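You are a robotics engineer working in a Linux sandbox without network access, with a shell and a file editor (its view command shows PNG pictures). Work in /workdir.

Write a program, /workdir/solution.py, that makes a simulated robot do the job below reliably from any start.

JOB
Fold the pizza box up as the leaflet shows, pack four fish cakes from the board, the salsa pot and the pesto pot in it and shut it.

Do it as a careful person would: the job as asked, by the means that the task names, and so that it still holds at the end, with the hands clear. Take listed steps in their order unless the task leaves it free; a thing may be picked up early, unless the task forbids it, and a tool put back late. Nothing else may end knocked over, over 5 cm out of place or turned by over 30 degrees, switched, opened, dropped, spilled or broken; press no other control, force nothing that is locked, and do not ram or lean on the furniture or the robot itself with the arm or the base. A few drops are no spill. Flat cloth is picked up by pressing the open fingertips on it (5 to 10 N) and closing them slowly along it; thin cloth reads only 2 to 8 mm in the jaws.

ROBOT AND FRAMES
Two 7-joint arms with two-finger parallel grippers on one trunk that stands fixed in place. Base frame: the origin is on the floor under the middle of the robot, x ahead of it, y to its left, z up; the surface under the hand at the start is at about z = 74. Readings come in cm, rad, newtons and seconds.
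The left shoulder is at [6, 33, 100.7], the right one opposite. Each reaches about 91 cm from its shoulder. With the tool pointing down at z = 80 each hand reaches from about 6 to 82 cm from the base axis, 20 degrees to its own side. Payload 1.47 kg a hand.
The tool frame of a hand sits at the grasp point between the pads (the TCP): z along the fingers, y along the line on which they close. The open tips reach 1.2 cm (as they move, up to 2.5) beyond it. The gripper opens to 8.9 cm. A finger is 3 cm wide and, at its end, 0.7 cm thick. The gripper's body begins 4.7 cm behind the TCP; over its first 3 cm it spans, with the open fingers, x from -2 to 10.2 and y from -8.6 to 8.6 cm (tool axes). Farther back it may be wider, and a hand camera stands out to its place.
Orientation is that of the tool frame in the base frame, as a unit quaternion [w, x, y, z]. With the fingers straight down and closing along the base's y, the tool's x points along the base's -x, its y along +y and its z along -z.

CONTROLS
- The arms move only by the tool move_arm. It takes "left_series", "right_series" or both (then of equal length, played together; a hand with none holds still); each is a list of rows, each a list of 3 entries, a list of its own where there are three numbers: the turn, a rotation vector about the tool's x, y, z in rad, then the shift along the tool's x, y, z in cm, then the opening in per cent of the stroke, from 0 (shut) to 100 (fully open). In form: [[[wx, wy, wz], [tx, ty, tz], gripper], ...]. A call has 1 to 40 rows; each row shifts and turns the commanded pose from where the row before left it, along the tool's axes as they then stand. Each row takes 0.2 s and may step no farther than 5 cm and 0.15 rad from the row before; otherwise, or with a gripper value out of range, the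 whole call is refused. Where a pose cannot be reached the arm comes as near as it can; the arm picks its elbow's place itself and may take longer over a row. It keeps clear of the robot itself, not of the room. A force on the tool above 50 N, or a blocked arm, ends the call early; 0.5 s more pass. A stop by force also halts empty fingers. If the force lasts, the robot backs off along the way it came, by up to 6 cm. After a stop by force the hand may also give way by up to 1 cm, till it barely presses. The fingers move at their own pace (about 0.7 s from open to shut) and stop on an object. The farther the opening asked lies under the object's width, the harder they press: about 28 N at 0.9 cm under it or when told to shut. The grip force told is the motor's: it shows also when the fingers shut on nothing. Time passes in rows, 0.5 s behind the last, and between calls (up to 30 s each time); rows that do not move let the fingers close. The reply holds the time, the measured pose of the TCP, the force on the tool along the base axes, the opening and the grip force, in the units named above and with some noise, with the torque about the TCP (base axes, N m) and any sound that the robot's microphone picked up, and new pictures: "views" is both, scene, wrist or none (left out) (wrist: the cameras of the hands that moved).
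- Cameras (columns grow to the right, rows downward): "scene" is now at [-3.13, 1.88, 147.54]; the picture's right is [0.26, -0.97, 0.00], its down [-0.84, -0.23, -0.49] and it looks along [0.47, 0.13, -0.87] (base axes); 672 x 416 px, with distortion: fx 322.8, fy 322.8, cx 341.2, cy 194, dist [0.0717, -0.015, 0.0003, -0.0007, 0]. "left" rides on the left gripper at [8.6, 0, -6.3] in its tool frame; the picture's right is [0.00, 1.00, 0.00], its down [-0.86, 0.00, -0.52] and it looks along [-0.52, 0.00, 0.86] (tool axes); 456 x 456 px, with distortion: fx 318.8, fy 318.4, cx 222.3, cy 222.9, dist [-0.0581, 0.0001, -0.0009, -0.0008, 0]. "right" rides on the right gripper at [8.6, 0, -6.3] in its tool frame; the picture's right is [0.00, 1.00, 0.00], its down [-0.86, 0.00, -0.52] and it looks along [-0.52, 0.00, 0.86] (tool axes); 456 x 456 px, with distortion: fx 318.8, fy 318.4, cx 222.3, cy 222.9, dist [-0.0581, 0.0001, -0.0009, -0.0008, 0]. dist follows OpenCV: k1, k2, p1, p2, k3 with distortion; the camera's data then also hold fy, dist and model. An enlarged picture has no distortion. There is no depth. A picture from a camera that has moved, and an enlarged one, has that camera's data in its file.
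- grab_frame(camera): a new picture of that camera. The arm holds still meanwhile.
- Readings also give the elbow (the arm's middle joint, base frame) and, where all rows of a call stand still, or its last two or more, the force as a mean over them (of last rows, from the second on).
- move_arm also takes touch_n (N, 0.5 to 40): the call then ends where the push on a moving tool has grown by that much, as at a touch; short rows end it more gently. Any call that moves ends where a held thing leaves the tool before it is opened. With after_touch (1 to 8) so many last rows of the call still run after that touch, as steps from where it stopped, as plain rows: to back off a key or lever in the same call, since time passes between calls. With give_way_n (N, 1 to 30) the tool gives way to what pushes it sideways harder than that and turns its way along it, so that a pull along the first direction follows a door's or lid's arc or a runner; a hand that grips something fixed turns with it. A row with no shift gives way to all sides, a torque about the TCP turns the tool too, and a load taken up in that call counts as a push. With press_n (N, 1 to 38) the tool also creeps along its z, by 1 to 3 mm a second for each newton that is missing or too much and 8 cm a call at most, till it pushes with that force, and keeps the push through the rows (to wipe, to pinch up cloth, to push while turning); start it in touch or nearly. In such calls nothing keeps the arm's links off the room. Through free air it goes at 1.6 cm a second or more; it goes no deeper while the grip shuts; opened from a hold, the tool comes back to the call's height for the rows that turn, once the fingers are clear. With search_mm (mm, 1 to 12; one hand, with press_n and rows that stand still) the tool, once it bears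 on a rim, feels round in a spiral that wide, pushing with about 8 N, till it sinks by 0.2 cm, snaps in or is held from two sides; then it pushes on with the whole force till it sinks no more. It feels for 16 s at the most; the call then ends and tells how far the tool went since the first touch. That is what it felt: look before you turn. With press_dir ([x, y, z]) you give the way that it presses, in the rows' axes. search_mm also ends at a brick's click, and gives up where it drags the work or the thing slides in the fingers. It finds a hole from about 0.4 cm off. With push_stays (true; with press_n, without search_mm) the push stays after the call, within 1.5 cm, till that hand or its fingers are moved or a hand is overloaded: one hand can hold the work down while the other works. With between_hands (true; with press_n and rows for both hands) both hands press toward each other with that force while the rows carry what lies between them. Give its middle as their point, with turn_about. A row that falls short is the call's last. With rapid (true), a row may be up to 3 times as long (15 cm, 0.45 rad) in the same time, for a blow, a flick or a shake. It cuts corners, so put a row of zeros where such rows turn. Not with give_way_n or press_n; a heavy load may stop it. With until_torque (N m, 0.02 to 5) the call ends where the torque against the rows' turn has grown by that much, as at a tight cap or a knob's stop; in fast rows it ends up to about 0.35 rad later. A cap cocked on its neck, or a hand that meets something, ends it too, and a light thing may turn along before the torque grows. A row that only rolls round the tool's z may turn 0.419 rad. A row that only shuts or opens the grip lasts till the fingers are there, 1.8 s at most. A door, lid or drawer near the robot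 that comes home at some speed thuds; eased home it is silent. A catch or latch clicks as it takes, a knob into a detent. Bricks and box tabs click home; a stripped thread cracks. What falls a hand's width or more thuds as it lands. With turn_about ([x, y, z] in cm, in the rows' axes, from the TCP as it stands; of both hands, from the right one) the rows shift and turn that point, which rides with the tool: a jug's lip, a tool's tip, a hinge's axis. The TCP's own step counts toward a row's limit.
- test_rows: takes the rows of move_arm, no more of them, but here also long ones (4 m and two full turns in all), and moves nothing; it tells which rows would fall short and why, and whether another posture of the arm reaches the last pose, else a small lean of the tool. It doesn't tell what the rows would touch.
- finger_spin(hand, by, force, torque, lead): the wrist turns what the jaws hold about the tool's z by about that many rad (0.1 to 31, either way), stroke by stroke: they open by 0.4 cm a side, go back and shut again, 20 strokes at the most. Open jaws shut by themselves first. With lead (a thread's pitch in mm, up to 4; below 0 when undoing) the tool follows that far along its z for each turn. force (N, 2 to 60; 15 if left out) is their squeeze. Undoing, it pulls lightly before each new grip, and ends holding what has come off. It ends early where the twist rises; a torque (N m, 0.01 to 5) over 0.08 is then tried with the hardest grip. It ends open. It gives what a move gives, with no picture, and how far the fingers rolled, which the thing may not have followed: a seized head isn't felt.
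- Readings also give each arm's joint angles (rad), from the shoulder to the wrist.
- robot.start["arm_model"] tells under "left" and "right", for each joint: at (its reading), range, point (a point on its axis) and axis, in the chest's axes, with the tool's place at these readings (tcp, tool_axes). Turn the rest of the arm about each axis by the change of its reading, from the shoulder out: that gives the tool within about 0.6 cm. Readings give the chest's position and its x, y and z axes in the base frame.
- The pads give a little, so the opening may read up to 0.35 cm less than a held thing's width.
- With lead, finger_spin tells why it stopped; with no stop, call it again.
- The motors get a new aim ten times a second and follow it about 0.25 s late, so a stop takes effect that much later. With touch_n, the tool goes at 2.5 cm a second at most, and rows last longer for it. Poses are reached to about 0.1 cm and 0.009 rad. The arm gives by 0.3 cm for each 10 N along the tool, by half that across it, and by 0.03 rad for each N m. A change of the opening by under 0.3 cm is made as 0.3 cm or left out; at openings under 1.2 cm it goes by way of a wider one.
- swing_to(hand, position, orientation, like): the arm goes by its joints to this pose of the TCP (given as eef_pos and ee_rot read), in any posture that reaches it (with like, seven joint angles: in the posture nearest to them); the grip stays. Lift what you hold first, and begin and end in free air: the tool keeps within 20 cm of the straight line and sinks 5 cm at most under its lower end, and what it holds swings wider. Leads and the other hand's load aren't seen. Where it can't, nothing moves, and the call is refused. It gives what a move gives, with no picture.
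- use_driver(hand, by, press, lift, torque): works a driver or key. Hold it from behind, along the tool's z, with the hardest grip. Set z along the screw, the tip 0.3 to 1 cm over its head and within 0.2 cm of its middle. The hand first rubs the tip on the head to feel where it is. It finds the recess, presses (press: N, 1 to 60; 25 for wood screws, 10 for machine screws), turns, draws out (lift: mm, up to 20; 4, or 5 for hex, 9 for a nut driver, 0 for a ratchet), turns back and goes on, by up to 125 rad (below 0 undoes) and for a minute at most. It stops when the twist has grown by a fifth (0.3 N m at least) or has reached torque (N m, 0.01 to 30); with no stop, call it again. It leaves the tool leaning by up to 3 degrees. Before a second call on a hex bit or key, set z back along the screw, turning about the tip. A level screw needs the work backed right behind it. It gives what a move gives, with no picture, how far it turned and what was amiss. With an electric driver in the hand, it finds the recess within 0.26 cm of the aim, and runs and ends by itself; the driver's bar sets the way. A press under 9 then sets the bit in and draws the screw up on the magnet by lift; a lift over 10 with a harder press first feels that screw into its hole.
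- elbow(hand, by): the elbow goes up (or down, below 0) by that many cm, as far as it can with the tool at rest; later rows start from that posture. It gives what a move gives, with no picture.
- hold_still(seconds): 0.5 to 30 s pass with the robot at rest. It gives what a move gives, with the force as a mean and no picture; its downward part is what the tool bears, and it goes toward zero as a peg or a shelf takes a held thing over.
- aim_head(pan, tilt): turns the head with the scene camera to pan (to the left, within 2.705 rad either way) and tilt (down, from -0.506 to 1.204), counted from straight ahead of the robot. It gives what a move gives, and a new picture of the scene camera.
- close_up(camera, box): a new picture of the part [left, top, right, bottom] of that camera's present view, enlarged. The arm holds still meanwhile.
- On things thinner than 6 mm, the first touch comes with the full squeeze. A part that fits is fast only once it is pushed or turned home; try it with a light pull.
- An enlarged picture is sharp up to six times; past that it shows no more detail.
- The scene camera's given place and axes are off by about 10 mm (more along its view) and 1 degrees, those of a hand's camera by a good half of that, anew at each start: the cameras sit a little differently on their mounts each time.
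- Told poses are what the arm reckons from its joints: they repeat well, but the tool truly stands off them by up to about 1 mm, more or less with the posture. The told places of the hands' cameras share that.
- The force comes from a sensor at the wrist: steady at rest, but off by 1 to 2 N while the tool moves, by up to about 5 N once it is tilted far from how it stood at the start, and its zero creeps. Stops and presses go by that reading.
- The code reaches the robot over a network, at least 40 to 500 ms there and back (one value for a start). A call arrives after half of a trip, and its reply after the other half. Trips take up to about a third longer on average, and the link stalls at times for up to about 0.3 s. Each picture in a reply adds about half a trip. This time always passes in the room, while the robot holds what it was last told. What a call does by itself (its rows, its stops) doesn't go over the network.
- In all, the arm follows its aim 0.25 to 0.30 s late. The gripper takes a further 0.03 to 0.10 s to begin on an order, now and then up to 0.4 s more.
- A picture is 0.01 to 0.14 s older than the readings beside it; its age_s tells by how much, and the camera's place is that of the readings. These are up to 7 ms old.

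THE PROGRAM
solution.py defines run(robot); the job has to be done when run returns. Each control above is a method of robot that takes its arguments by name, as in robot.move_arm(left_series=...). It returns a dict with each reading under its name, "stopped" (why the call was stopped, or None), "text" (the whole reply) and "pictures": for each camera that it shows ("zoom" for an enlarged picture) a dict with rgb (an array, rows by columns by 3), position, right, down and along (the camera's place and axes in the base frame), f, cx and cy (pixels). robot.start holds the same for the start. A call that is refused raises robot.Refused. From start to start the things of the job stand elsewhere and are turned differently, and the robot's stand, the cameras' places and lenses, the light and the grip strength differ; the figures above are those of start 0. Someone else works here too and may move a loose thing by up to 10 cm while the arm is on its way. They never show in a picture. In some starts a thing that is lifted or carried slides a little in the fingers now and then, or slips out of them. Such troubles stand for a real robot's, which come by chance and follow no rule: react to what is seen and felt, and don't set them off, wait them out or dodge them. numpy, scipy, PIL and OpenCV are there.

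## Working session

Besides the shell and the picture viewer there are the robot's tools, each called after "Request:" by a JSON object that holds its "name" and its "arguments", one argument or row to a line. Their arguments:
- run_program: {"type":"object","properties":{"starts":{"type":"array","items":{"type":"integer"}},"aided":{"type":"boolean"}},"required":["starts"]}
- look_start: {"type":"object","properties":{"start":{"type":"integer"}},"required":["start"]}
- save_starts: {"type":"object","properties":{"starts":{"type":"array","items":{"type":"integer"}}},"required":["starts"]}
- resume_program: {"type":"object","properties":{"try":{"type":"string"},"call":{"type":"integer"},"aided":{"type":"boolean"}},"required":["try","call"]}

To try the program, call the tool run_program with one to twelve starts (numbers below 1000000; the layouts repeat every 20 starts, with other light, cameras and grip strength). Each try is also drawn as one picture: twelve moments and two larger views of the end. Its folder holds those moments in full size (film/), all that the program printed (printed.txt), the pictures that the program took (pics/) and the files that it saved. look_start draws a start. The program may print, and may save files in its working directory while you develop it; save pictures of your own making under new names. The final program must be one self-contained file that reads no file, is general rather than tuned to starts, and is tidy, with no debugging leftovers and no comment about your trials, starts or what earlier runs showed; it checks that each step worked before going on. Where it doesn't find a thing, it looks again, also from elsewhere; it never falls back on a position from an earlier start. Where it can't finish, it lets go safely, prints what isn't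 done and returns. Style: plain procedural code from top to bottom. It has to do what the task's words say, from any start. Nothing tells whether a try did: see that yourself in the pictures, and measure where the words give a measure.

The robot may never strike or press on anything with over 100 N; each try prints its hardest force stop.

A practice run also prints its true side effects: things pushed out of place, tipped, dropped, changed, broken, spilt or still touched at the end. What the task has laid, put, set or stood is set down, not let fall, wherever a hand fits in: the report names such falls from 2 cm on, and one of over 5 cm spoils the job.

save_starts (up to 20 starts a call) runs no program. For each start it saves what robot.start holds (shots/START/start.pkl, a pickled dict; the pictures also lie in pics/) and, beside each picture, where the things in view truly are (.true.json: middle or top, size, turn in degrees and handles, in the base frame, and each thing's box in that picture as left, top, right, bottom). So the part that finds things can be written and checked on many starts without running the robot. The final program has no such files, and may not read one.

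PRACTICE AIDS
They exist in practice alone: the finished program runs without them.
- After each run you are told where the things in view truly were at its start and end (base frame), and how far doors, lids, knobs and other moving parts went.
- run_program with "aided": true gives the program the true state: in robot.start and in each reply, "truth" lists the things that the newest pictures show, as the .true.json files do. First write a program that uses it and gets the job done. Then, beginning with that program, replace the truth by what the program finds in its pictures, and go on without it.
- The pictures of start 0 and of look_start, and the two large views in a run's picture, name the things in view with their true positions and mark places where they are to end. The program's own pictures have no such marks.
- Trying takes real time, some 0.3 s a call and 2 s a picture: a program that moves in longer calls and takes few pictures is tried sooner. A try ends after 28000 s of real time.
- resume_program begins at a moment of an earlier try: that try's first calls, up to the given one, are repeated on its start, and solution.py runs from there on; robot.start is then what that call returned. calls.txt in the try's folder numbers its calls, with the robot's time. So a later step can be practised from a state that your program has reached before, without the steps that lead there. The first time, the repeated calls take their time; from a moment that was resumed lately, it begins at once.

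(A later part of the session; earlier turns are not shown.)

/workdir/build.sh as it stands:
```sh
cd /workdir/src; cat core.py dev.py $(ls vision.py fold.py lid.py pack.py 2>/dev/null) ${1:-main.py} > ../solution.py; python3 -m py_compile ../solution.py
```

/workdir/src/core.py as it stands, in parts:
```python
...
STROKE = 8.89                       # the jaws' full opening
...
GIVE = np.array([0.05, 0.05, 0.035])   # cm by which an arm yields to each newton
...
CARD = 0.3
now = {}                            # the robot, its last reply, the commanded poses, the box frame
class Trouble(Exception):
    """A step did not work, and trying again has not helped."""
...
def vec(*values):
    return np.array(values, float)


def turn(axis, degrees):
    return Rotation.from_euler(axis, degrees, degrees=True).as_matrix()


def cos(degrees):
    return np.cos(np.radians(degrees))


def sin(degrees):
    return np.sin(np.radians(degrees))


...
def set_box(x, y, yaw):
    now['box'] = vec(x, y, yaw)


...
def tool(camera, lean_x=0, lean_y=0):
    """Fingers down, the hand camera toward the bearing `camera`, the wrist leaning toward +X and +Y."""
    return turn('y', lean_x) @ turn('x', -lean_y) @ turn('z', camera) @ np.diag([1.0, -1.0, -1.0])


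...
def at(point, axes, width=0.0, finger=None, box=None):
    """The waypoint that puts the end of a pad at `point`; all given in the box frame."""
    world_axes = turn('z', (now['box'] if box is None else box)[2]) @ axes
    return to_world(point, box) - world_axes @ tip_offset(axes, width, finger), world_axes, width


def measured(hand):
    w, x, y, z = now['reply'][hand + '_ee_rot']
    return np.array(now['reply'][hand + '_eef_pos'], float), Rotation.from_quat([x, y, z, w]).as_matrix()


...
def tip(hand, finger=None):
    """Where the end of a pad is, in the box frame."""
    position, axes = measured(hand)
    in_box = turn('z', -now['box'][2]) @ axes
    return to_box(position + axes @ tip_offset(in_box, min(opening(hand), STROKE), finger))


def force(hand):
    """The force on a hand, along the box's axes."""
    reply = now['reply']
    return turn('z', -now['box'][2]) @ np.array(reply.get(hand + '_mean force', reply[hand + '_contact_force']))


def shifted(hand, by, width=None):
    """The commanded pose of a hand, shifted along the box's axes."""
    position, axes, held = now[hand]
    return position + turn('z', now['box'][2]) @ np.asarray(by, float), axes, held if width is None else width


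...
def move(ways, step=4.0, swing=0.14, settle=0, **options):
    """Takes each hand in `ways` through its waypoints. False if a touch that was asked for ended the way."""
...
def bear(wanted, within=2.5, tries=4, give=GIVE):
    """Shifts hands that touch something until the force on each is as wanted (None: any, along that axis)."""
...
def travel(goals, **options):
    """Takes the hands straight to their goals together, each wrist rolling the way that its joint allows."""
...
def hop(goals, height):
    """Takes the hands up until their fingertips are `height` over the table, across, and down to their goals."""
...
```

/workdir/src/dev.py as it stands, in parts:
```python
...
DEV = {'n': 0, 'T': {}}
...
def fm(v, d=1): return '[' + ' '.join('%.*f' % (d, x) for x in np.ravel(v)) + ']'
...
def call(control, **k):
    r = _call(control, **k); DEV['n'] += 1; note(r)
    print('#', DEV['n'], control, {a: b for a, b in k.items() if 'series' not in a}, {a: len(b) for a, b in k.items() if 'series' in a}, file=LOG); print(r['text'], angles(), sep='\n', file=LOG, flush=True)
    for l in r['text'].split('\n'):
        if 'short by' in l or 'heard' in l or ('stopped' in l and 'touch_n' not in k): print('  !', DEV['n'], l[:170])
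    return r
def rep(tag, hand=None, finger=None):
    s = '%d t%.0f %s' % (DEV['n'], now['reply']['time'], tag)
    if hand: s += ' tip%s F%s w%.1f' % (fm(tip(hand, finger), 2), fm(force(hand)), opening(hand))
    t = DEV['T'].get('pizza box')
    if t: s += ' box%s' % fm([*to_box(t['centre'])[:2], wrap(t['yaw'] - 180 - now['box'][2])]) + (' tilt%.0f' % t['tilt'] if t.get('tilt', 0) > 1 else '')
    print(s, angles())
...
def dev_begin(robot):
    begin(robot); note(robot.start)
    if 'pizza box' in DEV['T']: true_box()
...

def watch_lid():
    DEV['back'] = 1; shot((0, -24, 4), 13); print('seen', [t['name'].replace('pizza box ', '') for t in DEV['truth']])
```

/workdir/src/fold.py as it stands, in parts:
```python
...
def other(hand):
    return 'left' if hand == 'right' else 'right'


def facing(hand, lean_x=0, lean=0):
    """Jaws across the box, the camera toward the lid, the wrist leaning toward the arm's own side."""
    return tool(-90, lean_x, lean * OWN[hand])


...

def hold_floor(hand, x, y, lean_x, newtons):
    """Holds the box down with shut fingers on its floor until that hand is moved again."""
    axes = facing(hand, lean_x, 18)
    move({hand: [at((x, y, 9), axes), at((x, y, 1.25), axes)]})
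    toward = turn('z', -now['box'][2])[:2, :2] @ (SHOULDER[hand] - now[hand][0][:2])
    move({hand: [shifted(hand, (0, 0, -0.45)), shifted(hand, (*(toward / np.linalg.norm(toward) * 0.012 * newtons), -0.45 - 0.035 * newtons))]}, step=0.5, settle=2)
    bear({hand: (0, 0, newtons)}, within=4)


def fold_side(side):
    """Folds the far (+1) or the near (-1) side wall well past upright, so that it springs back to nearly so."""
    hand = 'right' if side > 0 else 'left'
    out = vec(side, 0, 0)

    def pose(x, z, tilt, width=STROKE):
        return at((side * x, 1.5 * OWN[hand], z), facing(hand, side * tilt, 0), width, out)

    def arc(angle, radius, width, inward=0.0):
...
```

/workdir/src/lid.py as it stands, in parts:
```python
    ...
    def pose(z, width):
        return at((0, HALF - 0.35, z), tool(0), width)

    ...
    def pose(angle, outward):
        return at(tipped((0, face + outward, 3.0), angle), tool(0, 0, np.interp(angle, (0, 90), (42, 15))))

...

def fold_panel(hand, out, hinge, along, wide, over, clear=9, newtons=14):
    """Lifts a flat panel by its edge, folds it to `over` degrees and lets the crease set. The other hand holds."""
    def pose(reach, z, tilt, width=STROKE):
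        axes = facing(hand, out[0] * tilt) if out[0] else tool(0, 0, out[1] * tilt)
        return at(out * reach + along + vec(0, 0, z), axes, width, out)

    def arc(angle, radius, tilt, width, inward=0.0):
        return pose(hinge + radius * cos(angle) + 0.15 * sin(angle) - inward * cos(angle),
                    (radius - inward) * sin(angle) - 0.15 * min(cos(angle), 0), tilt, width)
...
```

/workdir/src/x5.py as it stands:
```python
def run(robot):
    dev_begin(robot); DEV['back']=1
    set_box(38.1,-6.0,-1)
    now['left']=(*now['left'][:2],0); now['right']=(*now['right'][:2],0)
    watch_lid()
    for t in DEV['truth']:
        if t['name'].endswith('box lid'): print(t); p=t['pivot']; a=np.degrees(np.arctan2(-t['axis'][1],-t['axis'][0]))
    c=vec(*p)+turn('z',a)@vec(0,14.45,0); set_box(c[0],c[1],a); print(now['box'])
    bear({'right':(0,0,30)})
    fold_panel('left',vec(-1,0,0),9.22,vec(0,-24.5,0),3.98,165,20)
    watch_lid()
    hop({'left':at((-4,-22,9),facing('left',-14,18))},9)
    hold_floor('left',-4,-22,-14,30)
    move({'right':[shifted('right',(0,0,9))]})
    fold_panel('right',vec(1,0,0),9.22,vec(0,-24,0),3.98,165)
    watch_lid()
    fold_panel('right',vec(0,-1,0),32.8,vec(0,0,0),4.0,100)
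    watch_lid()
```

Request:
{"name": "resume_program", "arguments": {
  "try": "runs/040_start0",
  "call": 138,
  "aided": true
}}

```text
start 0: the program crashed; ended at 281 s after 5 calls; force stops 0; side effects: cake box lid is still touched; picture: runs/041_start0/film.png
truly, at the start (base frame, cm): pizza box middle [36.3, -8.8, 74.1], turned -178.0 degrees; fish cake middle [44.7, 29.6, 76.2], turned 169.0 degrees; pizza box inside top [36.3, -9.0, 74.3], turned -178.0 degrees; fish cake middle [34.0, 35.1, 76.2], turned 19.0 degrees; fish cake middle [36.8, 26.9, 76.2], turned 119.0 degrees; fish cake middle [41.9, 37.8, 76.2], turned 69.0 degrees; salsa pot middle [39.7, 18.4, 76.5], turned -161.0 degrees; pesto pot middle [47.6, 21.1, 76.5], turned -141.0 degrees; pizza box left front ear middle [47.8, 3.9, 74.1], turned to -0.0 degrees (shut 90.0, open 0.0); pizza box left side middle [48.3, -8.4, 74.1], turned to 0.0 degrees (shut 90.0, open 0.0); pizza box front wall middle [35.8, 3.2, 74.1], turned to -0.0 degrees (shut 90.0, open 0.0); pizza box wall top middle [35.7, 6.0, 74.1], turned to -0.0 degrees (shut 90.0, open 0.0); pizza box inner wall middle [35.6, 8.7, 74.1], turned to 0.0 degrees (shut 90.0, open 0.0); pizza box left back ear middle [48.8, -20.4, 74.1], turned to 0.0 degrees (shut 90.0, open 0.0); pizza box back wall middle [36.8, -20.9, 74.1], turned to -0.0 degrees (shut 90.0, open 0.0); board middle [40.8, 28.1, 74.6], turned -161.0 degrees
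truly, at the end (base frame, cm): pizza box middle [37.0, -7.9, 79.8], turned 180.0 degrees; pizza box inside top [37.0, -8.1, 79.9], turned 180.0 degrees; salsa pot middle [39.7, 18.4, 76.5], turned -161.0 degrees; pesto pot middle [47.6, 21.1, 76.5], turned -141.0 degrees; pizza box lid middle [36.8, -29.6, 74.1], turned to 0.0 degrees (shut 90.0, open 0.0); pizza box left lid wing middle [47.9, -30.1, 74.2], turned to 0.1 degrees (shut 90.0, open 0.0); pizza box lid flap middle [36.8, -40.7, 74.1], turned to 0.1 degrees (shut 90.0, open 0.0); pizza box back wall middle [36.9, -18.1, 74.1], turned to 36.1 degrees (shut 90.0, open 0.0); pizza box left back ear middle [43.9, -17.0, 76.2], turned to 87.0 degrees (shut 90.0, open 0.0); pizza box right lid wing middle [25.8, -29.9, 74.2], turned to 0.1 degrees (shut 90.0, open 0.0); pizza box right back ear middle [30.0, -16.7, 76.3], turned to 90.2 degrees (shut 90.0, open 0.0); pizza box right side middle [27.4, -9.2, 81.8], turned to 90.4 degrees (shut 90.0, open 0.0); pizza box left side middle [46.7, -9.4, 81.8], turned to 88.9 degrees (shut 90.0, open 0.0); pizza box wall top middle [37.0, -3.2, 89.3], turned to 82.4 degrees (shut 90.0, open 0.0); pizza box inner wall middle [37.1, -2.1, 87.2], turned to 96.7 degrees (shut 90.0, open 0.0); pizza box front wall middle [37.1, -1.5, 87.5], turned to 89.5 degrees (shut 90.0, open 0.0)
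truly, parts that move: pizza box left front ear turns from 90 (shut) to 0 (open) degrees: -0 at the start, -0 to 90.6 on the way, 89.6 at the end; pizza box left side turns from 90 (shut) to 0 (open) degrees: 0 at the start, 0 to 88.9 on the way, 88.9 at the end; pizza box front wall turns from 90 (shut) to 0 (open) degrees: -0 at the start, -0 to 90.5 on the way, 89.5 at the end; pizza box wall top turns from 90 (shut) to 0 (open) degrees: -0 at the start, -0 to 82.5 on the way, 82.4 at the end; pizza box inner wall turns from 90 (shut) to 0 (open) degrees: 0 at the start, 0 to 98 on the way, 96.7 at the end; pizza box left back ear turns from 90 (shut) to 0 (open) degrees: 0 at the start, 0 to 87 on the way, 87 at the end; pizza box back wall turns from 90 (shut) to 0 (open) degrees: -0 at the start, -0 to 90.5 on the way, 36.1 at the end; pizza box right front ear turns from 90 (shut) to 0 (open) degrees: 89.6 at the start, 89.6 to 90 on the way, 89.6 at the end
seen ['pizza box', 'fish cake', 'inside', 'fish cake', 'fish cake', 'fish cake', 'salsa pot', 'pesto pot', 'lid', 'front wall', 'wall top', 'inner wall', 'left lid wing', 'right front ear', 'left front ear', 'lid flap']
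{'name': 'pizza box lid', 'centre': [36.8, -29.6, 74.1], 'moves': 'turns', 'axis': [-1.0, 0.01, 0.0], 'pivot': [36.9, -20.5, 74.1], 'now': 0.0, 'shut_open': [90.0, 0.0]}
[37.04449278 -6.05072245 -0.5729387 ]
  ! 5 left hand out of reach, approached as far as the arm can: row 14 (row 14: the arm would meet the other arm; short by 0.5 cm and 0.017 rad)
Traceback (most recent call last):
  File "solution.py", line 561, in run
    fold_panel('left',vec(-1,0,0),9.22,vec(0,-24.5,0),3.98,165,20)
    ~~~~~~~~~~^^^^^^^^^^^^^^^^^^^^^^^^^^^^^^^^^^^^^^^^^^^^^^^^^^^^
  File "solution.py", line 528, in fold_panel
    hop({hand: pose(hinge + wide + 1.2, 9, 3)}, clear)
    ~~~^^^^^^^^^^^^^^^^^^^^^^^^^^^^^^^^^^^^^^^^^^^^^^^
  File "solution.py", line 203, in hop
    travel({hand: raised(goal) for hand, goal in goals.items()})
    ~~~~~~^^^^^^^^^^^^^^^^^^^^^^^^^^^^^^^^^^^^^^^^^^^^^^^^^^^^^^
  File "solution.py", line 192, in travel
    return move(ways, step=4.9, swing=0.149, **options)
  File "solution.py", line 277, in move
    return _move(ways, **k)
  File "solution.py", line 155, in move
    raise Trouble(reply['stopped'] or 'a pose is out of reach')
<run_path>.Trouble: a pose is out of reach
```

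```bash
cd /workdir; python3 - <<'EOF'
s=open('src/lid.py').read()
s=s.replace("    hop({hand: pose(hinge + wide + 1.2, 9, 3)}, clear)\n","    travel({hand: pose(hinge + wide + 1.2, 8, 3)})\n").replace("wide, over, clear=9, newtons=14):","wide, over, newtons=14):")
open('src/lid.py','w').write(s)
s=open('src/x5.py').read()
s=s.replace("    fold_panel('left',vec(-1,0,0),9.22,vec(0,-24.5,0),3.98,165,20)","    move({'left':[shifted('left',(0,0,3))]}); travel({'left':at((-10,-6,19),facing('left',-3,10),4)})\n    fold_panel('left',vec(-1,0,0),9.22,vec(0,-24,0),3.98,165)")
open('src/x5.py','w').write(s)
EOF
sh build.sh x5.py
```

```text
(no output)
```

Request:
{"name": "resume_program", "arguments": {
  "try": "runs/040_start0",
  "call": 138,
  "aided": true
}}

```text
start 0: the program crashed; ended at 324 s after 25 calls; force stops 0; side effects: cake box lid is still touched; picture: runs/042_start0/film.png
truly, at the start (base frame, cm): pizza box middle [36.3, -8.8, 74.1], turned -178.0 degrees; fish cake middle [44.7, 29.6, 76.2], turned 169.0 degrees; pizza box inside top [36.3, -9.0, 74.3], turned -178.0 degrees; fish cake middle [34.0, 35.1, 76.2], turned 19.0 degrees; fish cake middle [36.8, 26.9, 76.2], turned 119.0 degrees; fish cake middle [41.9, 37.8, 76.2], turned 69.0 degrees; salsa pot middle [39.7, 18.4, 76.5], turned -161.0 degrees; pesto pot middle [47.6, 21.1, 76.5], turned -141.0 degrees; pizza box left front ear middle [47.8, 3.9, 74.1], turned to -0.0 degrees (shut 90.0, open 0.0); pizza box left side middle [48.3, -8.4, 74.1], turned to 0.0 degrees (shut 90.0, open 0.0); pizza box front wall middle [35.8, 3.2, 74.1], turned to -0.0 degrees (shut 90.0, open 0.0); pizza box wall top middle [35.7, 6.0, 74.1], turned to -0.0 degrees (shut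 90.0, open 0.0); pizza box inner wall middle [35.6, 8.7, 74.1], turned to 0.0 degrees (shut 90.0, open 0.0); pizza box left back ear middle [48.8, -20.4, 74.1], turned to 0.0 degrees (shut 90.0, open 0.0); pizza box back wall middle [36.8, -20.9, 74.1], turned to -0.0 degrees (shut 90.0, open 0.0); board middle [40.8, 28.1, 74.6], turned -161.0 degrees
truly, at the end (base frame, cm): pizza box middle [37.0, -7.9, 79.8], turned 180.0 degrees; fish cake middle [44.7, 29.6, 76.2], turned 169.0 degrees; pizza box inside top [37.0, -8.1, 79.9], turned 180.0 degrees; fish cake middle [34.0, 35.1, 76.2], turned 19.0 degrees; fish cake middle [36.8, 26.9, 76.2], turned 119.0 degrees; fish cake middle [41.9, 37.8, 76.2], turned 69.0 degrees; pizza box lid middle [36.9, -29.7, 74.1], turned to 0.0 degrees (shut 90.0, open 0.0); pizza box left lid wing middle [47.9, -30.1, 74.2], turned to 0.1 degrees (shut 90.0, open 0.0); pizza box lid flap middle [36.8, -40.8, 74.1], turned to 0.1 degrees (shut 90.0, open 0.0); pizza box right lid wing middle [25.8, -29.9, 74.1], turned to 0.0 degrees (shut 90.0, open 0.0); pizza box back wall middle [37.0, -18.1, 74.1], turned to 36.0 degrees (shut 90.0, open 0.0); pizza box left back ear middle [44.0, -17.0, 76.2], turned to 87.0 degrees (shut 90.0, open 0.0); pizza box right back ear middle [30.0, -16.8, 76.3], turned to 90.2 degrees (shut 90.0, open 0.0); pizza box right side middle [27.4, -9.2, 81.8], turned to 90.3 degrees (shut 90.0, open 0.0); pizza box left side middle [46.7, -9.4, 81.8], turned to 88.8 degrees (shut 90.0, open 0.0); pizza box wall top middle [37.1, -3.2, 89.3], turned to 82.4 degrees (shut 90.0, open 0.0)
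truly, parts that move: pizza box left front ear turns from 90 (shut) to 0 (open) degrees: -0 at the start, -0 to -0 on the way, -0 at the end; pizza box left side turns from 90 (shut) to 0 (open) degrees: 0 at the start, 0 to 88.8 on the way, 88.8 at the end; pizza box front wall turns from 90 (shut) to 0 (open) degrees: -0 at the start, -0 to 89.5 on the way, 89.5 at the end; pizza box wall top turns from 90 (shut) to 0 (open) degrees: -0 at the start, -0 to 82.4 on the way, 82.4 at the end; pizza box inner wall turns from 90 (shut) to 0 (open) degrees: 0 at the start, 0 to 96.7 on the way, 96.7 at the end; pizza box left back ear turns from 90 (shut) to 0 (open) degrees: 0 at the start, 0 to 87 on the way, 87 at the end; pizza box back wall turns from 90 (shut) to 0 (open) degrees: -0 at the start, -0 to 36.1 on the way, 36 at the end; pizza box lid turns from 90 (shut) to 0 (open) degrees: 0 at the start, 0 to 0 on the way, 0 at the end
e=90
  ! hands -0.6 apart in call 8
  ! hands -0.6 apart in call 9
  ! hands -0.6 apart in call 10
  ! hands -0.6 apart in call 11
11 t292 edge tip[-9.96 -23.99 0.34] F[-1.4 0.4 2.2] w8.9 box[-0.0 -1.8 0.6] tilt36 bw=36 lbe=87 rbe=90
       holder [-1.2 2.2 32.2]
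  ! hands -0.6 apart in call 12
12 t295 crack tip[-9.61 -24.00 1.96] F[-0.1 0.5 -0.1] w8.9 box[-0.0 -1.8 0.6] tilt36 bw=36 lbe=87 rbe=90
  ! hands -0.5 apart in call 13
  ! hands -0.7 apart in call 14
14 t298 seat tip[-9.29 -24.16 0.31] F[-3.4 0.7 5.8] w8.9 box[-0.0 -1.8 0.6] tilt36 bw=36 lbe=87 rbe=90
  ! hands -0.9 apart in call 15
  ! hands -0.9 apart in call 16
  ! hands -1.1 apart in call 17
  ! hands -1.1 apart in call 18
18 t304 edge tip[-8.73 -24.20 0.34] F[-13.9 4.8 3.4] w8.9 box[-0.0 -1.8 0.6] tilt36 bw=36 lbe=87 rbe=90
       holder [1.8 0.6 33.4]
  ! hands -1.2 apart in call 19
19 t306 crack tip[-8.36 -23.89 0.87] F[-12.0 4.6 -2.7] w8.9 box[-0.0 -1.8 0.6] tilt36 bw=36 lbe=87 rbe=90
  ! hands -0.5 apart in call 20
20 t307 rest box[-0.0 -1.8 0.6] tilt36 bw=36 lbe=87 rbe=90
  ! hands -0.5 apart in call 21
21 t310 under tip[-8.32 -23.96 0.47] F[-1.1 0.5 2.2] w8.9 box[-0.0 -1.8 0.6] tilt36 bw=36 lbe=87 rbe=90
  ! hands -1.1 apart in call 22
22 t313 90 tip[-4.91 -23.97 2.90] F[-0.4 0.3 0.1] w3.0 box[-0.0 -1.8 0.6] tilt36 bw=36 lbe=87 rbe=90
  ! hands -1.4 apart in call 23
24 t321 over tip[-2.43 -24.66 2.20] F[-12.4 9.5 15.8] w2.5 box[-0.0 -1.8 0.6] tilt36 bw=36 lbe=87 rbe=90
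  ! hands -1.1 apart in call 25
  ! 25 left hand out of reach, approached as far as the arm can: row 10 (row 10: the arm would meet the other arm; short by 0.7 cm and 0.0 rad)
Traceback (most recent call last):
  File "solution.py", line 562, in run
    fold_panel('left',vec(-1,0,0),9.22,vec(0,-24,0),3.98,165)
    ~~~~~~~~~~^^^^^^^^^^^^^^^^^^^^^^^^^^^^^^^^^^^^^^^^^^^^^^^
  File "solution.py", line 550, in fold_panel
    move({hand: back + [pose(hinge + wide + 1, 4, 3, 8), pose(hinge + wide + 1, 9, 3, 8)]})
    ~~~~^^^^^^^^^^^^^^^^^^^^^^^^^^^^^^^^^^^^^^^^^^^^^^^^^^^^^^^^^^^^^^^^^^^^^^^^^^^^^^^^^^^
  File "solution.py", line 277, in move
    return _move(ways, **k)
  File "solution.py", line 155, in move
    raise Trouble(reply['stopped'] or 'a pose is out of reach')
<run_path>.Trouble: a pose is out of reach
```

```bash
cd /workdir; head -12 runs/042_start0/printed.txt | cut -c1-190 | tail -9; grep -A14 '^# 7 ' runs/042_start0/log.txt
```

```text
  ! hands -0.6 apart in call 7
7 t286 seat tip[-12.47 -24.14 0.32] F[-2.0 -0.1 3.7] w8.9 box[-0.0 -1.8 0.6] tilt36 bw=36 lbe=87 rbe=90
  ! hands -0.6 apart in call 8
  ! hands -0.6 apart in call 9
  ! hands -0.6 apart in call 10
  ! hands -0.6 apart in call 11
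11 t292 edge tip[-9.96 -23.99 0.34] F[-1.4 0.4 2.2] w8.9 box[-0.0 -1.8 0.6] tilt36 bw=36 lbe=87 rbe=90
       holder [-1.2 2.2 32.2]
  ! hands -0.6 apart in call 12
# 7 move_arm {} {'left_series': 10}
time: 285.9
left_eef_pos: [28.72, -30.11, 75.71]
left_ee_rot: [0.014, -0.703, 0.711, -0.016]
left_contact_force: [-2.3, -0.1, 3.8]
left_mean force: [-1.98, -0.1, 3.69]
left_ft_torque: [-0.07, 0.19, 0.04]
left_grip_width: 8.89
left_finger_force: 0.5
left_joint angles: [1.293, 0.939, -0.087, 1.255, 0.042, 0.934, -0.365]
left_elbow: [13.78, 7.42, 113.79]
right_eef_pos: [41.01, -31.79, 76.94]
right_ee_rot: [0.038, -0.684, 0.707, 0.176]
right_contact_force: [0.0, 0.3, 29.0]
right_mean force: [-0.16, 0.33, 29.14]
```

```bash
cd /workdir; python3 - <<'EOF'
s=open('src/lid.py').read()
i=s.index('def fold_panel'); s=s[:i]
s+='''def fold_panel(hand, out, hinge, along, wide, over, newtons=14):
    """Lifts a flat panel by its edge, folds it to `over` degrees and lets the crease set. The other hand holds."""
    jaws = min(wide + 2.3, STROKE)

    def pose(reach, z, tilt=4.5, width=jaws):
        axes = facing(hand, out[0] * tilt) if out[0] else tool(0, 0, out[1] * tilt)
        return at(out * reach + along + vec(0, 0, z), axes, width, out)

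    def arc(angle, radius, tilt, width=jaws, inward=0.0):
        return pose(hinge + (radius - inward) * cos(angle) + 0.15 * sin(angle),
                    (radius - inward) * sin(angle) - 0.15 * min(cos(angle), 0), tilt, width)

    def seat(push):
        edge = hinge + wide
        move({hand: [pose(edge + 1, z) for z in (2, 0.7, 0.2, -0.1)]}, settle=2)
        rep('down', hand, out)
        move({hand: [shifted(hand, -out * x) for x in (0.5, 0.9, 1.2, 1 + 0.06 * push)]}, settle=2)
        rep('seat', hand, out)
        bear({hand: [push * out[0] if out[0] else None, push * out[1] if out[1] else None, 2], other(hand): (None, None, 33)}, within=3)
        rep('edge', hand, out); print('       holder', fm(force(other(hand))))
        return tip(hand, out) @ out - wide

    travel({hand: pose(hinge + wide + 1, 8)})
    for attempt in range(5):
        hinge = seat(newtons + attempt)
        give = (turn('z', -now['box'][2]) @ (measured(hand)[0] - now[hand][0])) @ out
        move({hand: [arc(a, wide, 4.5, jaws, give) for a in (2, 5, 9, 13, 18, 23, 28)]}, settle=2)
        rep('crack', hand, out)
        lifted = force(hand) @ out > 5
        move({hand: [pose(hinge + wide + 1, 2.2)]})
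        if lifted:
            break
    else:
        raise Trouble('a panel would not come up')
    rep('rest')
    move({hand: [pose(hinge + wide + x, z, 18) for x, z in ((1, 1), (1, 0.25), (1, 0.2), (0.3, 0.2), (-0.2, 0.2), (-0.45, 0.25))]}, settle=2)
    rep('under', hand, out)
    way = [arc(a, wide * r, t, w) for a, r, t, w in ((9, 0.87, 18, jaws), (16, 0.85, 18, jaws), (25, 0.82, 18, jaws), (36, 0.79, 18, jaws), (48, 0.76, 16, 5.5), (60, 0.74, 14, 5), (75, 0.72, 12, 4), (90, 0.72, 12, 3))]
    move({hand: way}, settle=2)
    rep('90', hand, out)
    move({hand: [arc(a, wide * 0.76, 12, 2.5, 0.1) for a in np.linspace(90, over, 7)[1:]]}, settle=2)
    call('hold_still', seconds=5)
    rep('over', hand, out)
    back = [arc(a, wide * 0.78, 12, w) for a, w in ((145, 2.5), (130, 3), (110, 4), (90, 5), (60, jaws), (40, jaws)) if a < over]
    move({hand: back + [pose(hinge + wide + 1, 4), pose(hinge + wide + 1, 8)]})
    rep('free', hand, out)
'''
open('src/lid.py','w').write(s)
s=open('src/x5.py').read()
s=s.replace("    bear({'right':(0,0,30)})\n","    move({'right':[shifted('right',(0,0,3))]}); travel({'right':at((2.5,-24,9),facing('right',25,18))}); hold_floor('right',2.5,-24,25,32)\n")
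s=s.replace("(-4,-22,9),facing('left',-14,18))},9)","(-3,-23,9),facing('left',-25,18))},8)").replace("hold_floor('left',-4,-22,-14,30)","hold_floor('left',-3,-23,-25,32)").replace("vec(0,-24,0),3.98,165)\n    watch_lid()\n    fold_panel('right',vec(0,-1","vec(0,-23,0),3.98,165)\n    watch_lid()\n    fold_panel('right',vec(0,-1")
open('src/x5.py','w').write(s)
EOF
sed -i 's/^def watch_lid():/def watch_lid():\n    DEV["back"] = 1; shot((0, -24, 4), 13); return/' src/dev.py
sh build.sh x5.py
```

```text
(no output)
```

Request:
{"name": "resume_program", "arguments": {
  "try": "runs/040_start0",
  "call": 138,
  "aided": true
}}

```text
start 0: the program crashed; ended at 280 s after 6 calls; force stops 1, the hardest at 54 N; side effects: cake box lid is still touched; picture: runs/043_start0/film.png
truly, at the start (base frame, cm): pizza box middle [36.3, -8.8, 74.1], turned -178.0 degrees; fish cake middle [44.7, 29.6, 76.2], turned 169.0 degrees; pizza box inside top [36.3, -9.0, 74.3], turned -178.0 degrees; fish cake middle [34.0, 35.1, 76.2], turned 19.0 degrees; fish cake middle [36.8, 26.9, 76.2], turned 119.0 degrees; fish cake middle [41.9, 37.8, 76.2], turned 69.0 degrees; salsa pot middle [39.7, 18.4, 76.5], turned -161.0 degrees; pesto pot middle [47.6, 21.1, 76.5], turned -141.0 degrees; pizza box left front ear middle [47.8, 3.9, 74.1], turned to -0.0 degrees (shut 90.0, open 0.0); pizza box left side middle [48.3, -8.4, 74.1], turned to 0.0 degrees (shut 90.0, open 0.0); pizza box front wall middle [35.8, 3.2, 74.1], turned to -0.0 degrees (shut 90.0, open 0.0); pizza box wall top middle [35.7, 6.0, 74.1], turned to -0.0 degrees (shut 90.0, open 0.0); pizza box inner wall middle [35.6, 8.7, 74.1], turned to 0.0 degrees (shut 90.0, open 0.0);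 pizza box left back ear middle [48.8, -20.4, 74.1], turned to 0.0 degrees (shut 90.0, open 0.0); pizza box back wall middle [36.8, -20.9, 74.1], turned to -0.0 degrees (shut 90.0, open 0.0); board middle [40.8, 28.1, 74.6], turned -161.0 degrees
truly, at the end (base frame, cm): pizza box middle [37.0, -7.7, 79.6], turned 180.0 degrees; fish cake middle [44.7, 29.6, 76.2], turned 169.0 degrees; pizza box inside top [37.0, -7.9, 79.7], turned 180.0 degrees; fish cake middle [34.0, 35.1, 76.2], turned 19.0 degrees; fish cake middle [36.8, 26.9, 76.2], turned 119.0 degrees; fish cake middle [41.9, 37.8, 76.2], turned 69.0 degrees; salsa pot middle [39.7, 18.4, 76.5], turned -161.0 degrees; pesto pot middle [47.6, 21.1, 76.5], turned -141.0 degrees; pizza box lid middle [36.8, -29.6, 74.1], turned to -0.0 degrees (shut 90.0, open 0.0); pizza box wall top middle [37.0, -2.8, 88.9], turned to 82.4 degrees (shut 90.0, open 0.0); pizza box front wall middle [37.1, -1.1, 87.1], turned to 89.5 degrees (shut 90.0, open 0.0); pizza box inner wall middle [37.0, -1.8, 86.8], turned to 96.7 degrees (shut 90.0, open 0.0); pizza box left lid wing middle [47.9, -30.0, 74.2], turned to 0.1 degrees (shut 90.0, open 0.0); pizza box lid flap middle [36.7, -40.7, 74.2], turned to 0.3 degrees (shut 90.0, open 0.0); pizza box back wall middle [36.9, -18.1, 74.1], turned to 34.6 degrees (shut 90.0, open 0.0); pizza box right lid wing middle [25.7, -29.9, 74.2], turned to 0.1 degrees (shut 90.0, open 0.0)
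truly, parts that move: pizza box left front ear turns from 90 (shut) to 0 (open) degrees: -0 at the start, -0 to -0 on the way, -0 at the end; pizza box left side turns from 90 (shut) to 0 (open) degrees: 0 at the start, 0 to 0 on the way, 0 at the end; pizza box front wall turns from 90 (shut) to 0 (open) degrees: -0 at the start, -0 to 89.5 on the way, 89.5 at the end; pizza box wall top turns from 90 (shut) to 0 (open) degrees: -0 at the start, -0 to 82.4 on the way, 82.4 at the end; pizza box inner wall turns from 90 (shut) to 0 (open) degrees: 0 at the start, 0 to 96.7 on the way, 96.7 at the end; pizza box left back ear turns from 90 (shut) to 0 (open) degrees: 0 at the start, 0 to 87 on the way, 87 at the end; pizza box back wall turns from 90 (shut) to 0 (open) degrees: -0 at the start, -0 to 36.1 on the way, 34.6 at the end; pizza box lid turns from 90 (shut) to 0 (open) degrees: 0 at the start, -0.8 to 0 on the way, -0 at the end
{'name': 'pizza box lid', 'centre': [36.8, -29.6, 74.1], 'moves': 'turns', 'axis': [-1.0, 0.01, 0.0], 'pivot': [36.9, -20.5, 74.1], 'now': 0.0, 'shut_open': [90.0, 0.0]}
[37.04449278 -6.05072245 -0.5729387 ]
  ! 6 stopped in row 4 (right hand): the force on the tool passed its limit at 54 N (the readings are from after the stop); the commanded pose is now the measured one
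Traceback (most recent call last):
  File "solution.py", line 565, in run
    move({'right':[shifted('right',(0,0,3))]}); travel({'right':at((2.5,-24,9),facing('right',25,18))}); hold_floor('right',2.5,-24,25,32)
                                                                                                         ~~~~~~~~~~^^^^^^^^^^^^^^^^^^^^^^^
  File "solution.py", line 342, in hold_floor
    move({hand: [shifted(hand, (0, 0, -0.45)), shifted(hand, (*(toward / np.linalg.norm(toward) * 0.012 * newtons), -0.45 - 0.035 * newtons))]}, step=0.5, settle=2)
    ~~~~^^^^^^^^^^^^^^^^^^^^^^^^^^^^^^^^^^^^^^^^^^^^^^^^^^^^^^^^^^^^^^^^^^^^^^^^^^^^^^^^^^^^^^^^^^^^^^^^^^^^^^^^^^^^^^^^^^^^^^^^^^^^^^^^^^^^^^^^^^^^^^^^^^^^^^^^^^^^
  File "solution.py", line 277, in move
    return _move(ways, **k)
  File "solution.py", line 155, in move
    raise Trouble(reply['stopped'] or 'a pose is out of reach')
<run_path>.Trouble: stopped in row 4 (right hand): the force on the tool passed its limit at 54 N (the readings are from after the stop); the commanded pose is now the measured one
```

```bash
cd /workdir; python3 - <<'EOF'
s=open('src/fold.py').read()
i=s.index('def hold_floor'); j=s.index('def fold_side')
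s=s[:i]+'''def corner_drop(axes):
    """How far the lowest corner of the shut fingers lies under the middle of their tips."""
    return 1.6 * abs(axes[2, 0]) + 0.6 * abs(axes[2, 1])


def hold_floor(hand, x, y, lean_x, newtons):
    """Holds the card down with shut fingers until that hand is moved again."""
    axes = facing(hand, lean_x, 18)
    touch = CARD + corner_drop(axes)
    move({hand: [at((x, y, z + touch), axes) for z in (5, 1.5, 0.6, 0.2, -0.1, -0.012 * newtons)]}, settle=2)
    if not bear({hand: (0, 0, newtons)}, within=4, tries=6, give=GIVE * 0.8):
        raise Trouble('the card could not be held down')


'''+s[j:]
open('src/fold.py','w').write(s)
EOF
sh build.sh x5.py
```

```text
(no output)
```

Request:
{"name": "resume_program", "arguments": {
  "try": "runs/040_start0",
  "call": 138,
  "aided": true
}}

```text
start 0: the program crashed; ended at 301 s after 17 calls; force stops 0; side effects: cake box lid is still touched; picture: runs/044_start0/film.png
truly, at the start (base frame, cm): pizza box middle [36.3, -8.8, 74.1], turned -178.0 degrees; fish cake middle [44.7, 29.6, 76.2], turned 169.0 degrees; pizza box inside top [36.3, -9.0, 74.3], turned -178.0 degrees; fish cake middle [34.0, 35.1, 76.2], turned 19.0 degrees; fish cake middle [36.8, 26.9, 76.2], turned 119.0 degrees; fish cake middle [41.9, 37.8, 76.2], turned 69.0 degrees; salsa pot middle [39.7, 18.4, 76.5], turned -161.0 degrees; pesto pot middle [47.6, 21.1, 76.5], turned -141.0 degrees; pizza box left front ear middle [47.8, 3.9, 74.1], turned to -0.0 degrees (shut 90.0, open 0.0); pizza box left side middle [48.3, -8.4, 74.1], turned to 0.0 degrees (shut 90.0, open 0.0); pizza box front wall middle [35.8, 3.2, 74.1], turned to -0.0 degrees (shut 90.0, open 0.0);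 pizza box wall top middle [35.7, 6.0, 74.1], turned to -0.0 degrees (shut 90.0, open 0.0); pizza box inner wall middle [35.6, 8.7, 74.1], turned to 0.0 degrees (shut 90.0, open 0.0); pizza box left back ear middle [48.8, -20.4, 74.1], turned to 0.0 degrees (shut 90.0, open 0.0); pizza box back wall middle [36.8, -20.9, 74.1], turned to -0.0 degrees (shut 90.0, open 0.0); board middle [40.8, 28.1, 74.6], turned -161.0 degrees
truly, at the end (base frame, cm): pizza box middle [37.0, -7.8, 79.7], turned 180.0 degrees; fish cake middle [44.7, 29.6, 76.2], turned 169.0 degrees; pizza box inside top [37.0, -8.0, 79.7], turned 180.0 degrees; fish cake middle [34.0, 35.1, 76.2], turned 19.0 degrees; fish cake middle [41.9, 37.8, 76.2], turned 69.0 degrees; pizza box lid middle [36.9, -29.6, 74.1], turned to 0.0 degrees (shut 90.0, open 0.0); pizza box right lid wing middle [25.8, -29.9, 74.1], turned to 0.0 degrees (shut 90.0, open 0.0); pizza box left lid wing middle [47.9, -30.1, 74.2], turned to 0.1 degrees (shut 90.0, open 0.0); pizza box lid flap middle [36.8, -40.7, 74.2], turned to 0.2 degrees (shut 90.0, open 0.0); pizza box back wall middle [36.9, -18.1, 74.1], turned to 35.1 degrees (shut 90.0, open 0.0); pizza box right back ear middle [30.0, -16.7, 76.3], turned to 90.2 degrees (shut 90.0, open 0.0); pizza box left back ear middle [44.0, -17.0, 76.3], turned to 87.0 degrees (shut 90.0, open 0.0); pizza box right side middle [27.4, -9.1, 81.7], turned to 90.4 degrees (shut 90.0, open 0.0); pizza box left side middle [46.7, -9.2, 81.7], turned to 88.8 degrees (shut 90.0, open 0.0); pizza box wall top middle [37.1, -2.9, 89.1], turned to 82.4 degrees (shut 90.0, open 0.0); pizza box inner wall middle [37.1, -1.9, 86.9], turned to 96.7 degrees (shut 90.0, open 0.0)
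truly, parts that move: pizza box left front ear turns from 90 (shut) to 0 (open) degrees: -0 at the start, -0 to -0 on the way, -0 at the end; pizza box left side turns from 90 (shut) to 0 (open) degrees: 0 at the start, 0 to 88.8 on the way, 88.8 at the end; pizza box front wall turns from 90 (shut) to 0 (open) degrees: -0 at the start, -0 to 89.5 on the way, 89.5 at the end; pizza box wall top turns from 90 (shut) to 0 (open) degrees: -0 at the start, -0 to 82.4 on the way, 82.4 at the end; pizza box inner wall turns from 90 (shut) to 0 (open) degrees: 0 at the start, 0 to 96.7 on the way, 96.7 at the end; pizza box left back ear turns from 90 (shut) to 0 (open) degrees: 0 at the start, 0 to 87 on the way, 87 at the end; pizza box back wall turns from 90 (shut) to 0 (open) degrees: -0 at the start, -0 to 36.1 on the way, 35.1 at the end; pizza box lid turns from 90 (shut) to 0 (open) degrees: 0 at the start, -0.8 to 0 on the way, 0 at the end
{'name': 'pizza box lid', 'centre': [36.8, -29.6, 74.1], 'moves': 'turns', 'axis': [-1.0, 0.01, 0.0], 'pivot': [36.9, -20.5, 74.1], 'now': 0.0, 'shut_open': [90.0, 0.0]}
[37.04449278 -6.05072245 -0.5729387 ]
11 t292 down tip[-14.26 -23.93 0.07] F[0.0 0.5 0.5] w6.3 box[-0.0 -1.7 0.6] tilt35 bw=35 lbe=87 rbe=90
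12 t294 seat tip[-13.13 -23.99 0.06] F[-7.3 1.4 1.7] w6.4 box[-0.0 -1.7 0.6] tilt35 bw=35 lbe=87 rbe=90
  ! hands 0.8 apart in call 14
14 t296 edge tip[-13.11 -23.99 0.06] F[-12.4 4.2 3.5] w6.5 box[-0.0 -1.7 0.6] tilt35 bw=35 lbe=87 rbe=90
       holder [-1.9 1.3 32.4]
  ! hands 0.6 apart in call 15
15 t299 crack tip[-12.96 -23.96 1.03] F[-11.1 0.2 -3.0] w6.5 box[-0.0 -1.7 0.6] tilt35 bw=35 lbe=87 rbe=90 rlw=14
16 t300 rest box[-0.0 -1.7 0.6] tilt35 bw=35 lbe=87 rbe=90
  ! 17 left hand out of reach, approached as far as the arm can: row 2 (row 2: the arm would meet the other arm; short by 0.4 cm and 0.122 rad)
Traceback (most recent call last):
  File "solution.py", line 572, in run
    fold_panel('left',vec(-1,0,0),9.22,vec(0,-24,0),3.98,165)
    ~~~~~~~~~~^^^^^^^^^^^^^^^^^^^^^^^^^^^^^^^^^^^^^^^^^^^^^^^
  File "solution.py", line 551, in fold_panel
    move({hand: [pose(hinge + wide + x, z, 18) for x, z in ((1, 1), (1, 0.25), (1, 0.2), (0.3, 0.2), (-0.2, 0.2), (-0.45, 0.25))]}, settle=2)
    ~~~~^^^^^^^^^^^^^^^^^^^^^^^^^^^^^^^^^^^^^^^^^^^^^^^^^^^^^^^^^^^^^^^^^^^^^^^^^^^^^^^^^^^^^^^^^^^^^^^^^^^^^^^^^^^^^^^^^^^^^^^^^^^^^^^^^^^^^
  File "solution.py", line 277, in move
    return _move(ways, **k)
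  File "solution.py", line 155, in move
    raise Trouble(reply['stopped'] or 'a pose is out of reach')
<run_path>.Trouble: a pose is out of reach
```

```bash
cd /workdir; python3 - <<'EOF'
s=open('src/lid.py').read()
s=s.replace("for a in (2, 5, 9, 13, 18, 23, 28)]","for a in (3, 7, 12, 17, 23, 29, 36, 43)]").replace("force(hand) @ out > 5","force(hand) @ out > 4")
s=s.replace("move({hand: [pose(hinge + wide + 1, 2.2)]})","move({hand: [arc(30, wide + 0.8, 4.5), pose(hinge + wide + 1, 1.5)]})")
s=s.replace("x, z, 18) for","x, z, 11) for").replace("((9, 0.87, 18, jaws), (16, 0.85, 18, jaws), (25, 0.82, 18, jaws), (36, 0.79, 18, jaws), (48, 0.76, 16, 5.5), (60, 0.74, 14, 5), (75, 0.72, 12, 4), (90, 0.72, 12, 3))","((11, 0.9, 11, jaws), (19, 0.87, 11, jaws), (28, 0.83, 11, jaws), (38, 0.79, 11, jaws), (49, 0.76, 11, 5.5), (61, 0.74, 11, 5), (75, 0.72, 11, 4), (90, 0.72, 11, 3))")
s=s.replace("(0.3, 0.2), (-0.2, 0.2), (-0.45, 0.25))","(0.3, 0.2), (-0.1, 0.2), (-0.3, 0.25))")
open('src/lid.py','w').write(s)
EOF
sh build.sh x5.py
```

```text
(no output)
```

Request:
{"name": "resume_program", "arguments": {
  "try": "runs/040_start0",
  "call": 138,
  "aided": true
}}

```text
start 0: the program crashed; ended at 328 s after 31 calls; force stops 0; side effects: cake box lid is still touched; cake box right dust is still touched; picture: runs/045_start0/film.png
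truly, at the start (base frame, cm): pizza box middle [36.3, -8.8, 74.1], turned -178.0 degrees; fish cake middle [44.7, 29.6, 76.2], turned 169.0 degrees; pizza box inside top [36.3, -9.0, 74.3], turned -178.0 degrees; fish cake middle [34.0, 35.1, 76.2], turned 19.0 degrees; fish cake middle [36.8, 26.9, 76.2], turned 119.0 degrees; fish cake middle [41.9, 37.8, 76.2], turned 69.0 degrees; salsa pot middle [39.7, 18.4, 76.5], turned -161.0 degrees; pesto pot middle [47.6, 21.1, 76.5], turned -141.0 degrees; pizza box left front ear middle [47.8, 3.9, 74.1], turned to -0.0 degrees (shut 90.0, open 0.0); pizza box left side middle [48.3, -8.4, 74.1], turned to 0.0 degrees (shut 90.0, open 0.0); pizza box front wall middle [35.8, 3.2, 74.1], turned to -0.0 degrees (shut 90.0, open 0.0); pizza box wall top middle [35.7, 6.0, 74.1], turned to -0.0 degrees (shut 90.0, open 0.0); pizza box inner wall middle [35.6, 8.7, 74.1], turned to 0.0 degrees (shut 90.0, open 0.0); pizza box left back ear middle [48.8, -20.4, 74.1], turned to 0.0 degrees (shut 90.0, open 0.0); pizza box back wall middle [36.8, -20.9, 74.1], turned to -0.0 degrees (shut 90.0, open 0.0); board middle [40.8, 28.1, 74.6], turned -161.0 degrees
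truly, at the end (base frame, cm): pizza box middle [37.0, -7.8, 79.7], turned 180.0 degrees; fish cake middle [34.0, 35.1, 76.2], turned 19.0 degrees; fish cake middle [41.9, 37.8, 76.2], turned 69.0 degrees; pizza box lid middle [36.9, -29.7, 74.1], turned to 0.1 degrees (shut 90.0, open 0.0); pizza box right lid wing middle [27.9, -29.9, 76.0], turned to 97.2 degrees (shut 90.0, open 0.0); pizza box left lid wing middle [48.0, -30.1, 74.2], turned to 0.1 degrees (shut 90.0, open 0.0); pizza box lid flap middle [36.8, -40.8, 74.2], turned to 0.2 degrees (shut 90.0, open 0.0); pizza box back wall middle [37.0, -18.1, 74.1], turned to 35.1 degrees (shut 90.0, open 0.0); pizza box right back ear middle [30.0, -16.7, 76.3], turned to 90.2 degrees (shut 90.0, open 0.0); pizza box left back ear middle [44.0, -17.0, 76.3], turned to 87.0 degrees (shut 90.0, open 0.0); pizza box right side middle [27.4, -9.1, 81.7], turned to 90.3 degrees (shut 90.0, open 0.0); pizza box left side middle [46.7, -9.3, 81.7], turned to 88.8 degrees (shut 90.0, open 0.0); pizza box wall top middle [37.1, -2.9, 89.1], turned to 82.4 degrees (shut 90.0, open 0.0); pizza box inner wall middle [37.1, -1.9, 87.0], turned to 96.7 degrees (shut 90.0, open 0.0); pizza box front wall middle [37.1, -1.3, 87.3], turned to 89.5 degrees (shut 90.0, open 0.0); box leaflet middle [75.6, -16.7, 87.3], turned -79.0 degrees
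truly, parts that move: pizza box left front ear turns from 90 (shut) to 0 (open) degrees: -0 at the start, -0 to -0 on the way, -0 at the end; pizza box left side turns from 90 (shut) to 0 (open) degrees: 0 at the start, 0 to 88.8 on the way, 88.8 at the end; pizza box front wall turns from 90 (shut) to 0 (open) degrees: -0 at the start, -0 to 89.5 on the way, 89.5 at the end; pizza box wall top turns from 90 (shut) to 0 (open) degrees: -0 at the start, -0 to 82.4 on the way, 82.4 at the end; pizza box inner wall turns from 90 (shut) to 0 (open) degrees: 0 at the start, 0 to 96.7 on the way, 96.7 at the end; pizza box left back ear turns from 90 (shut) to 0 (open) degrees: 0 at the start, 0 to 87 on the way, 87 at the end; pizza box back wall turns from 90 (shut) to 0 (open) degrees: -0 at the start, -0 to 36.1 on the way, 35.1 at the end; pizza box lid turns from 90 (shut) to 0 (open) degrees: 0 at the start, -0.8 to 0.1 on the way, 0.1 at the end
{'name': 'pizza box lid', 'centre': [36.8, -29.6, 74.1], 'moves': 'turns', 'axis': [-1.0, 0.01, 0.0], 'pivot': [36.9, -20.5, 74.1], 'now': 0.0, 'shut_open': [90.0, 0.0]}
[37.04449278 -6.05072245 -0.5729387 ]
11 t292 down tip[-14.25 -23.91 0.07] F[-0.0 0.4 0.5] w6.3 box[-0.0 -1.7 0.6] tilt35 bw=35 lbe=87 rbe=90
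12 t294 seat tip[-13.13 -23.97 0.06] F[-7.3 2.0 3.0] w6.4 box[-0.0 -1.7 0.6] tilt35 bw=35 lbe=87 rbe=90
  ! hands 0.7 apart in call 14
14 t296 edge tip[-13.11 -23.98 0.07] F[-12.2 3.1 2.1] w6.5 box[-0.0 -1.7 0.6] tilt35 bw=35 lbe=87 rbe=90
       holder [-2.5 1.4 35.0]
  ! hands 0.4 apart in call 15
15 t299 crack tip[-12.63 -23.95 1.87] F[-12.5 1.6 -0.6] w6.5 box[-0.0 -1.7 0.6] tilt35 bw=35 lbe=87 rbe=90 rlw=27
16 t300 rest box[-0.0 -1.7 0.6] tilt35 bw=35 lbe=87 rbe=90 rlw=8
17 t303 under tip[-13.06 -23.97 0.38] F[-2.8 1.0 -0.2] w6.4 box[-0.0 -1.7 0.6] tilt35 bw=35 lbe=87 rbe=90 rlw=9
18 t305 90 tip[-9.82 -24.16 3.18] F[-6.2 0.4 1.7] w3.1 box[-0.0 -1.7 0.6] tilt35 bw=35 lbe=87 rbe=90 rlw=80
  ! hands -0.5 apart in call 19
20 t313 over tip[-6.31 -24.14 1.45] F[-0.9 -0.2 4.5] w2.6 box[-0.0 -1.7 0.6] tilt35 bw=35 lbe=87 rbe=90 rlw=157
  ! hands 0.2 apart in call 21
21 t316 free tip[-14.23 -23.97 8.19] F[-0.2 0.5 -0.1] w6.3 box[-0.0 -1.7 0.6] tilt35 bw=35 lbe=87 rbe=90 rlw=92
Traceback (most recent call last):
  File "solution.py", line 575, in run
    hold_floor('left',-3,-23,-25,32)
    ~~~~~~~~~~^^^^^^^^^^^^^^^^^^^^^^
  File "solution.py", line 348, in hold_floor
    raise Trouble('the card could not be held down')
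<run_path>.Trouble: the card could not be held down
```

```bash
cd /workdir; sed -i 's/^def hold_floor(hand, x, y, lean_x, newtons):/def hold_floor(hand, x, y, lean_x, newtons, lean=18):/; s/    axes = facing(hand, lean_x, 18)$/    axes = facing(hand, lean_x, lean)/' src/fold.py
cat > src/x5.py <<'EOF'
def run(robot):
    dev_begin(robot); DEV['back']=1
    set_box(37.04,-6.05,-0.57)
    now['right']=(*now['right'][:2],0); now['right']=shifted('right',(0,0,-1.0))
    now['right']=shifted('right',(0,0,1.0))
    hop({'left':at((-3,-22,9),facing('left',-16,28))},8)
    hold_floor('left',-3,-22,-16,32,28)
    move({'right':[shifted('right',(0,0,9))]})
    fold_panel('right',vec(1,0,0),9.22,vec(0,-23.5,0),3.98,168)
    watch_lid()
    move({'right':[shifted('right',(0,-10,1))]})
    fold_panel('right',vec(0,-1,0),32.8,vec(-1,0,0),4.0,100)
    watch_lid()
EOF
sh build.sh x5.py; sed -n 157,161p runs/045_start0/calls.txt
```

```text
157 307.6 s move_arm
158 313.2 s hold_still
159 315.7 s move_arm
160 315.8 s grab_frame
161 316.1 s close_up
```

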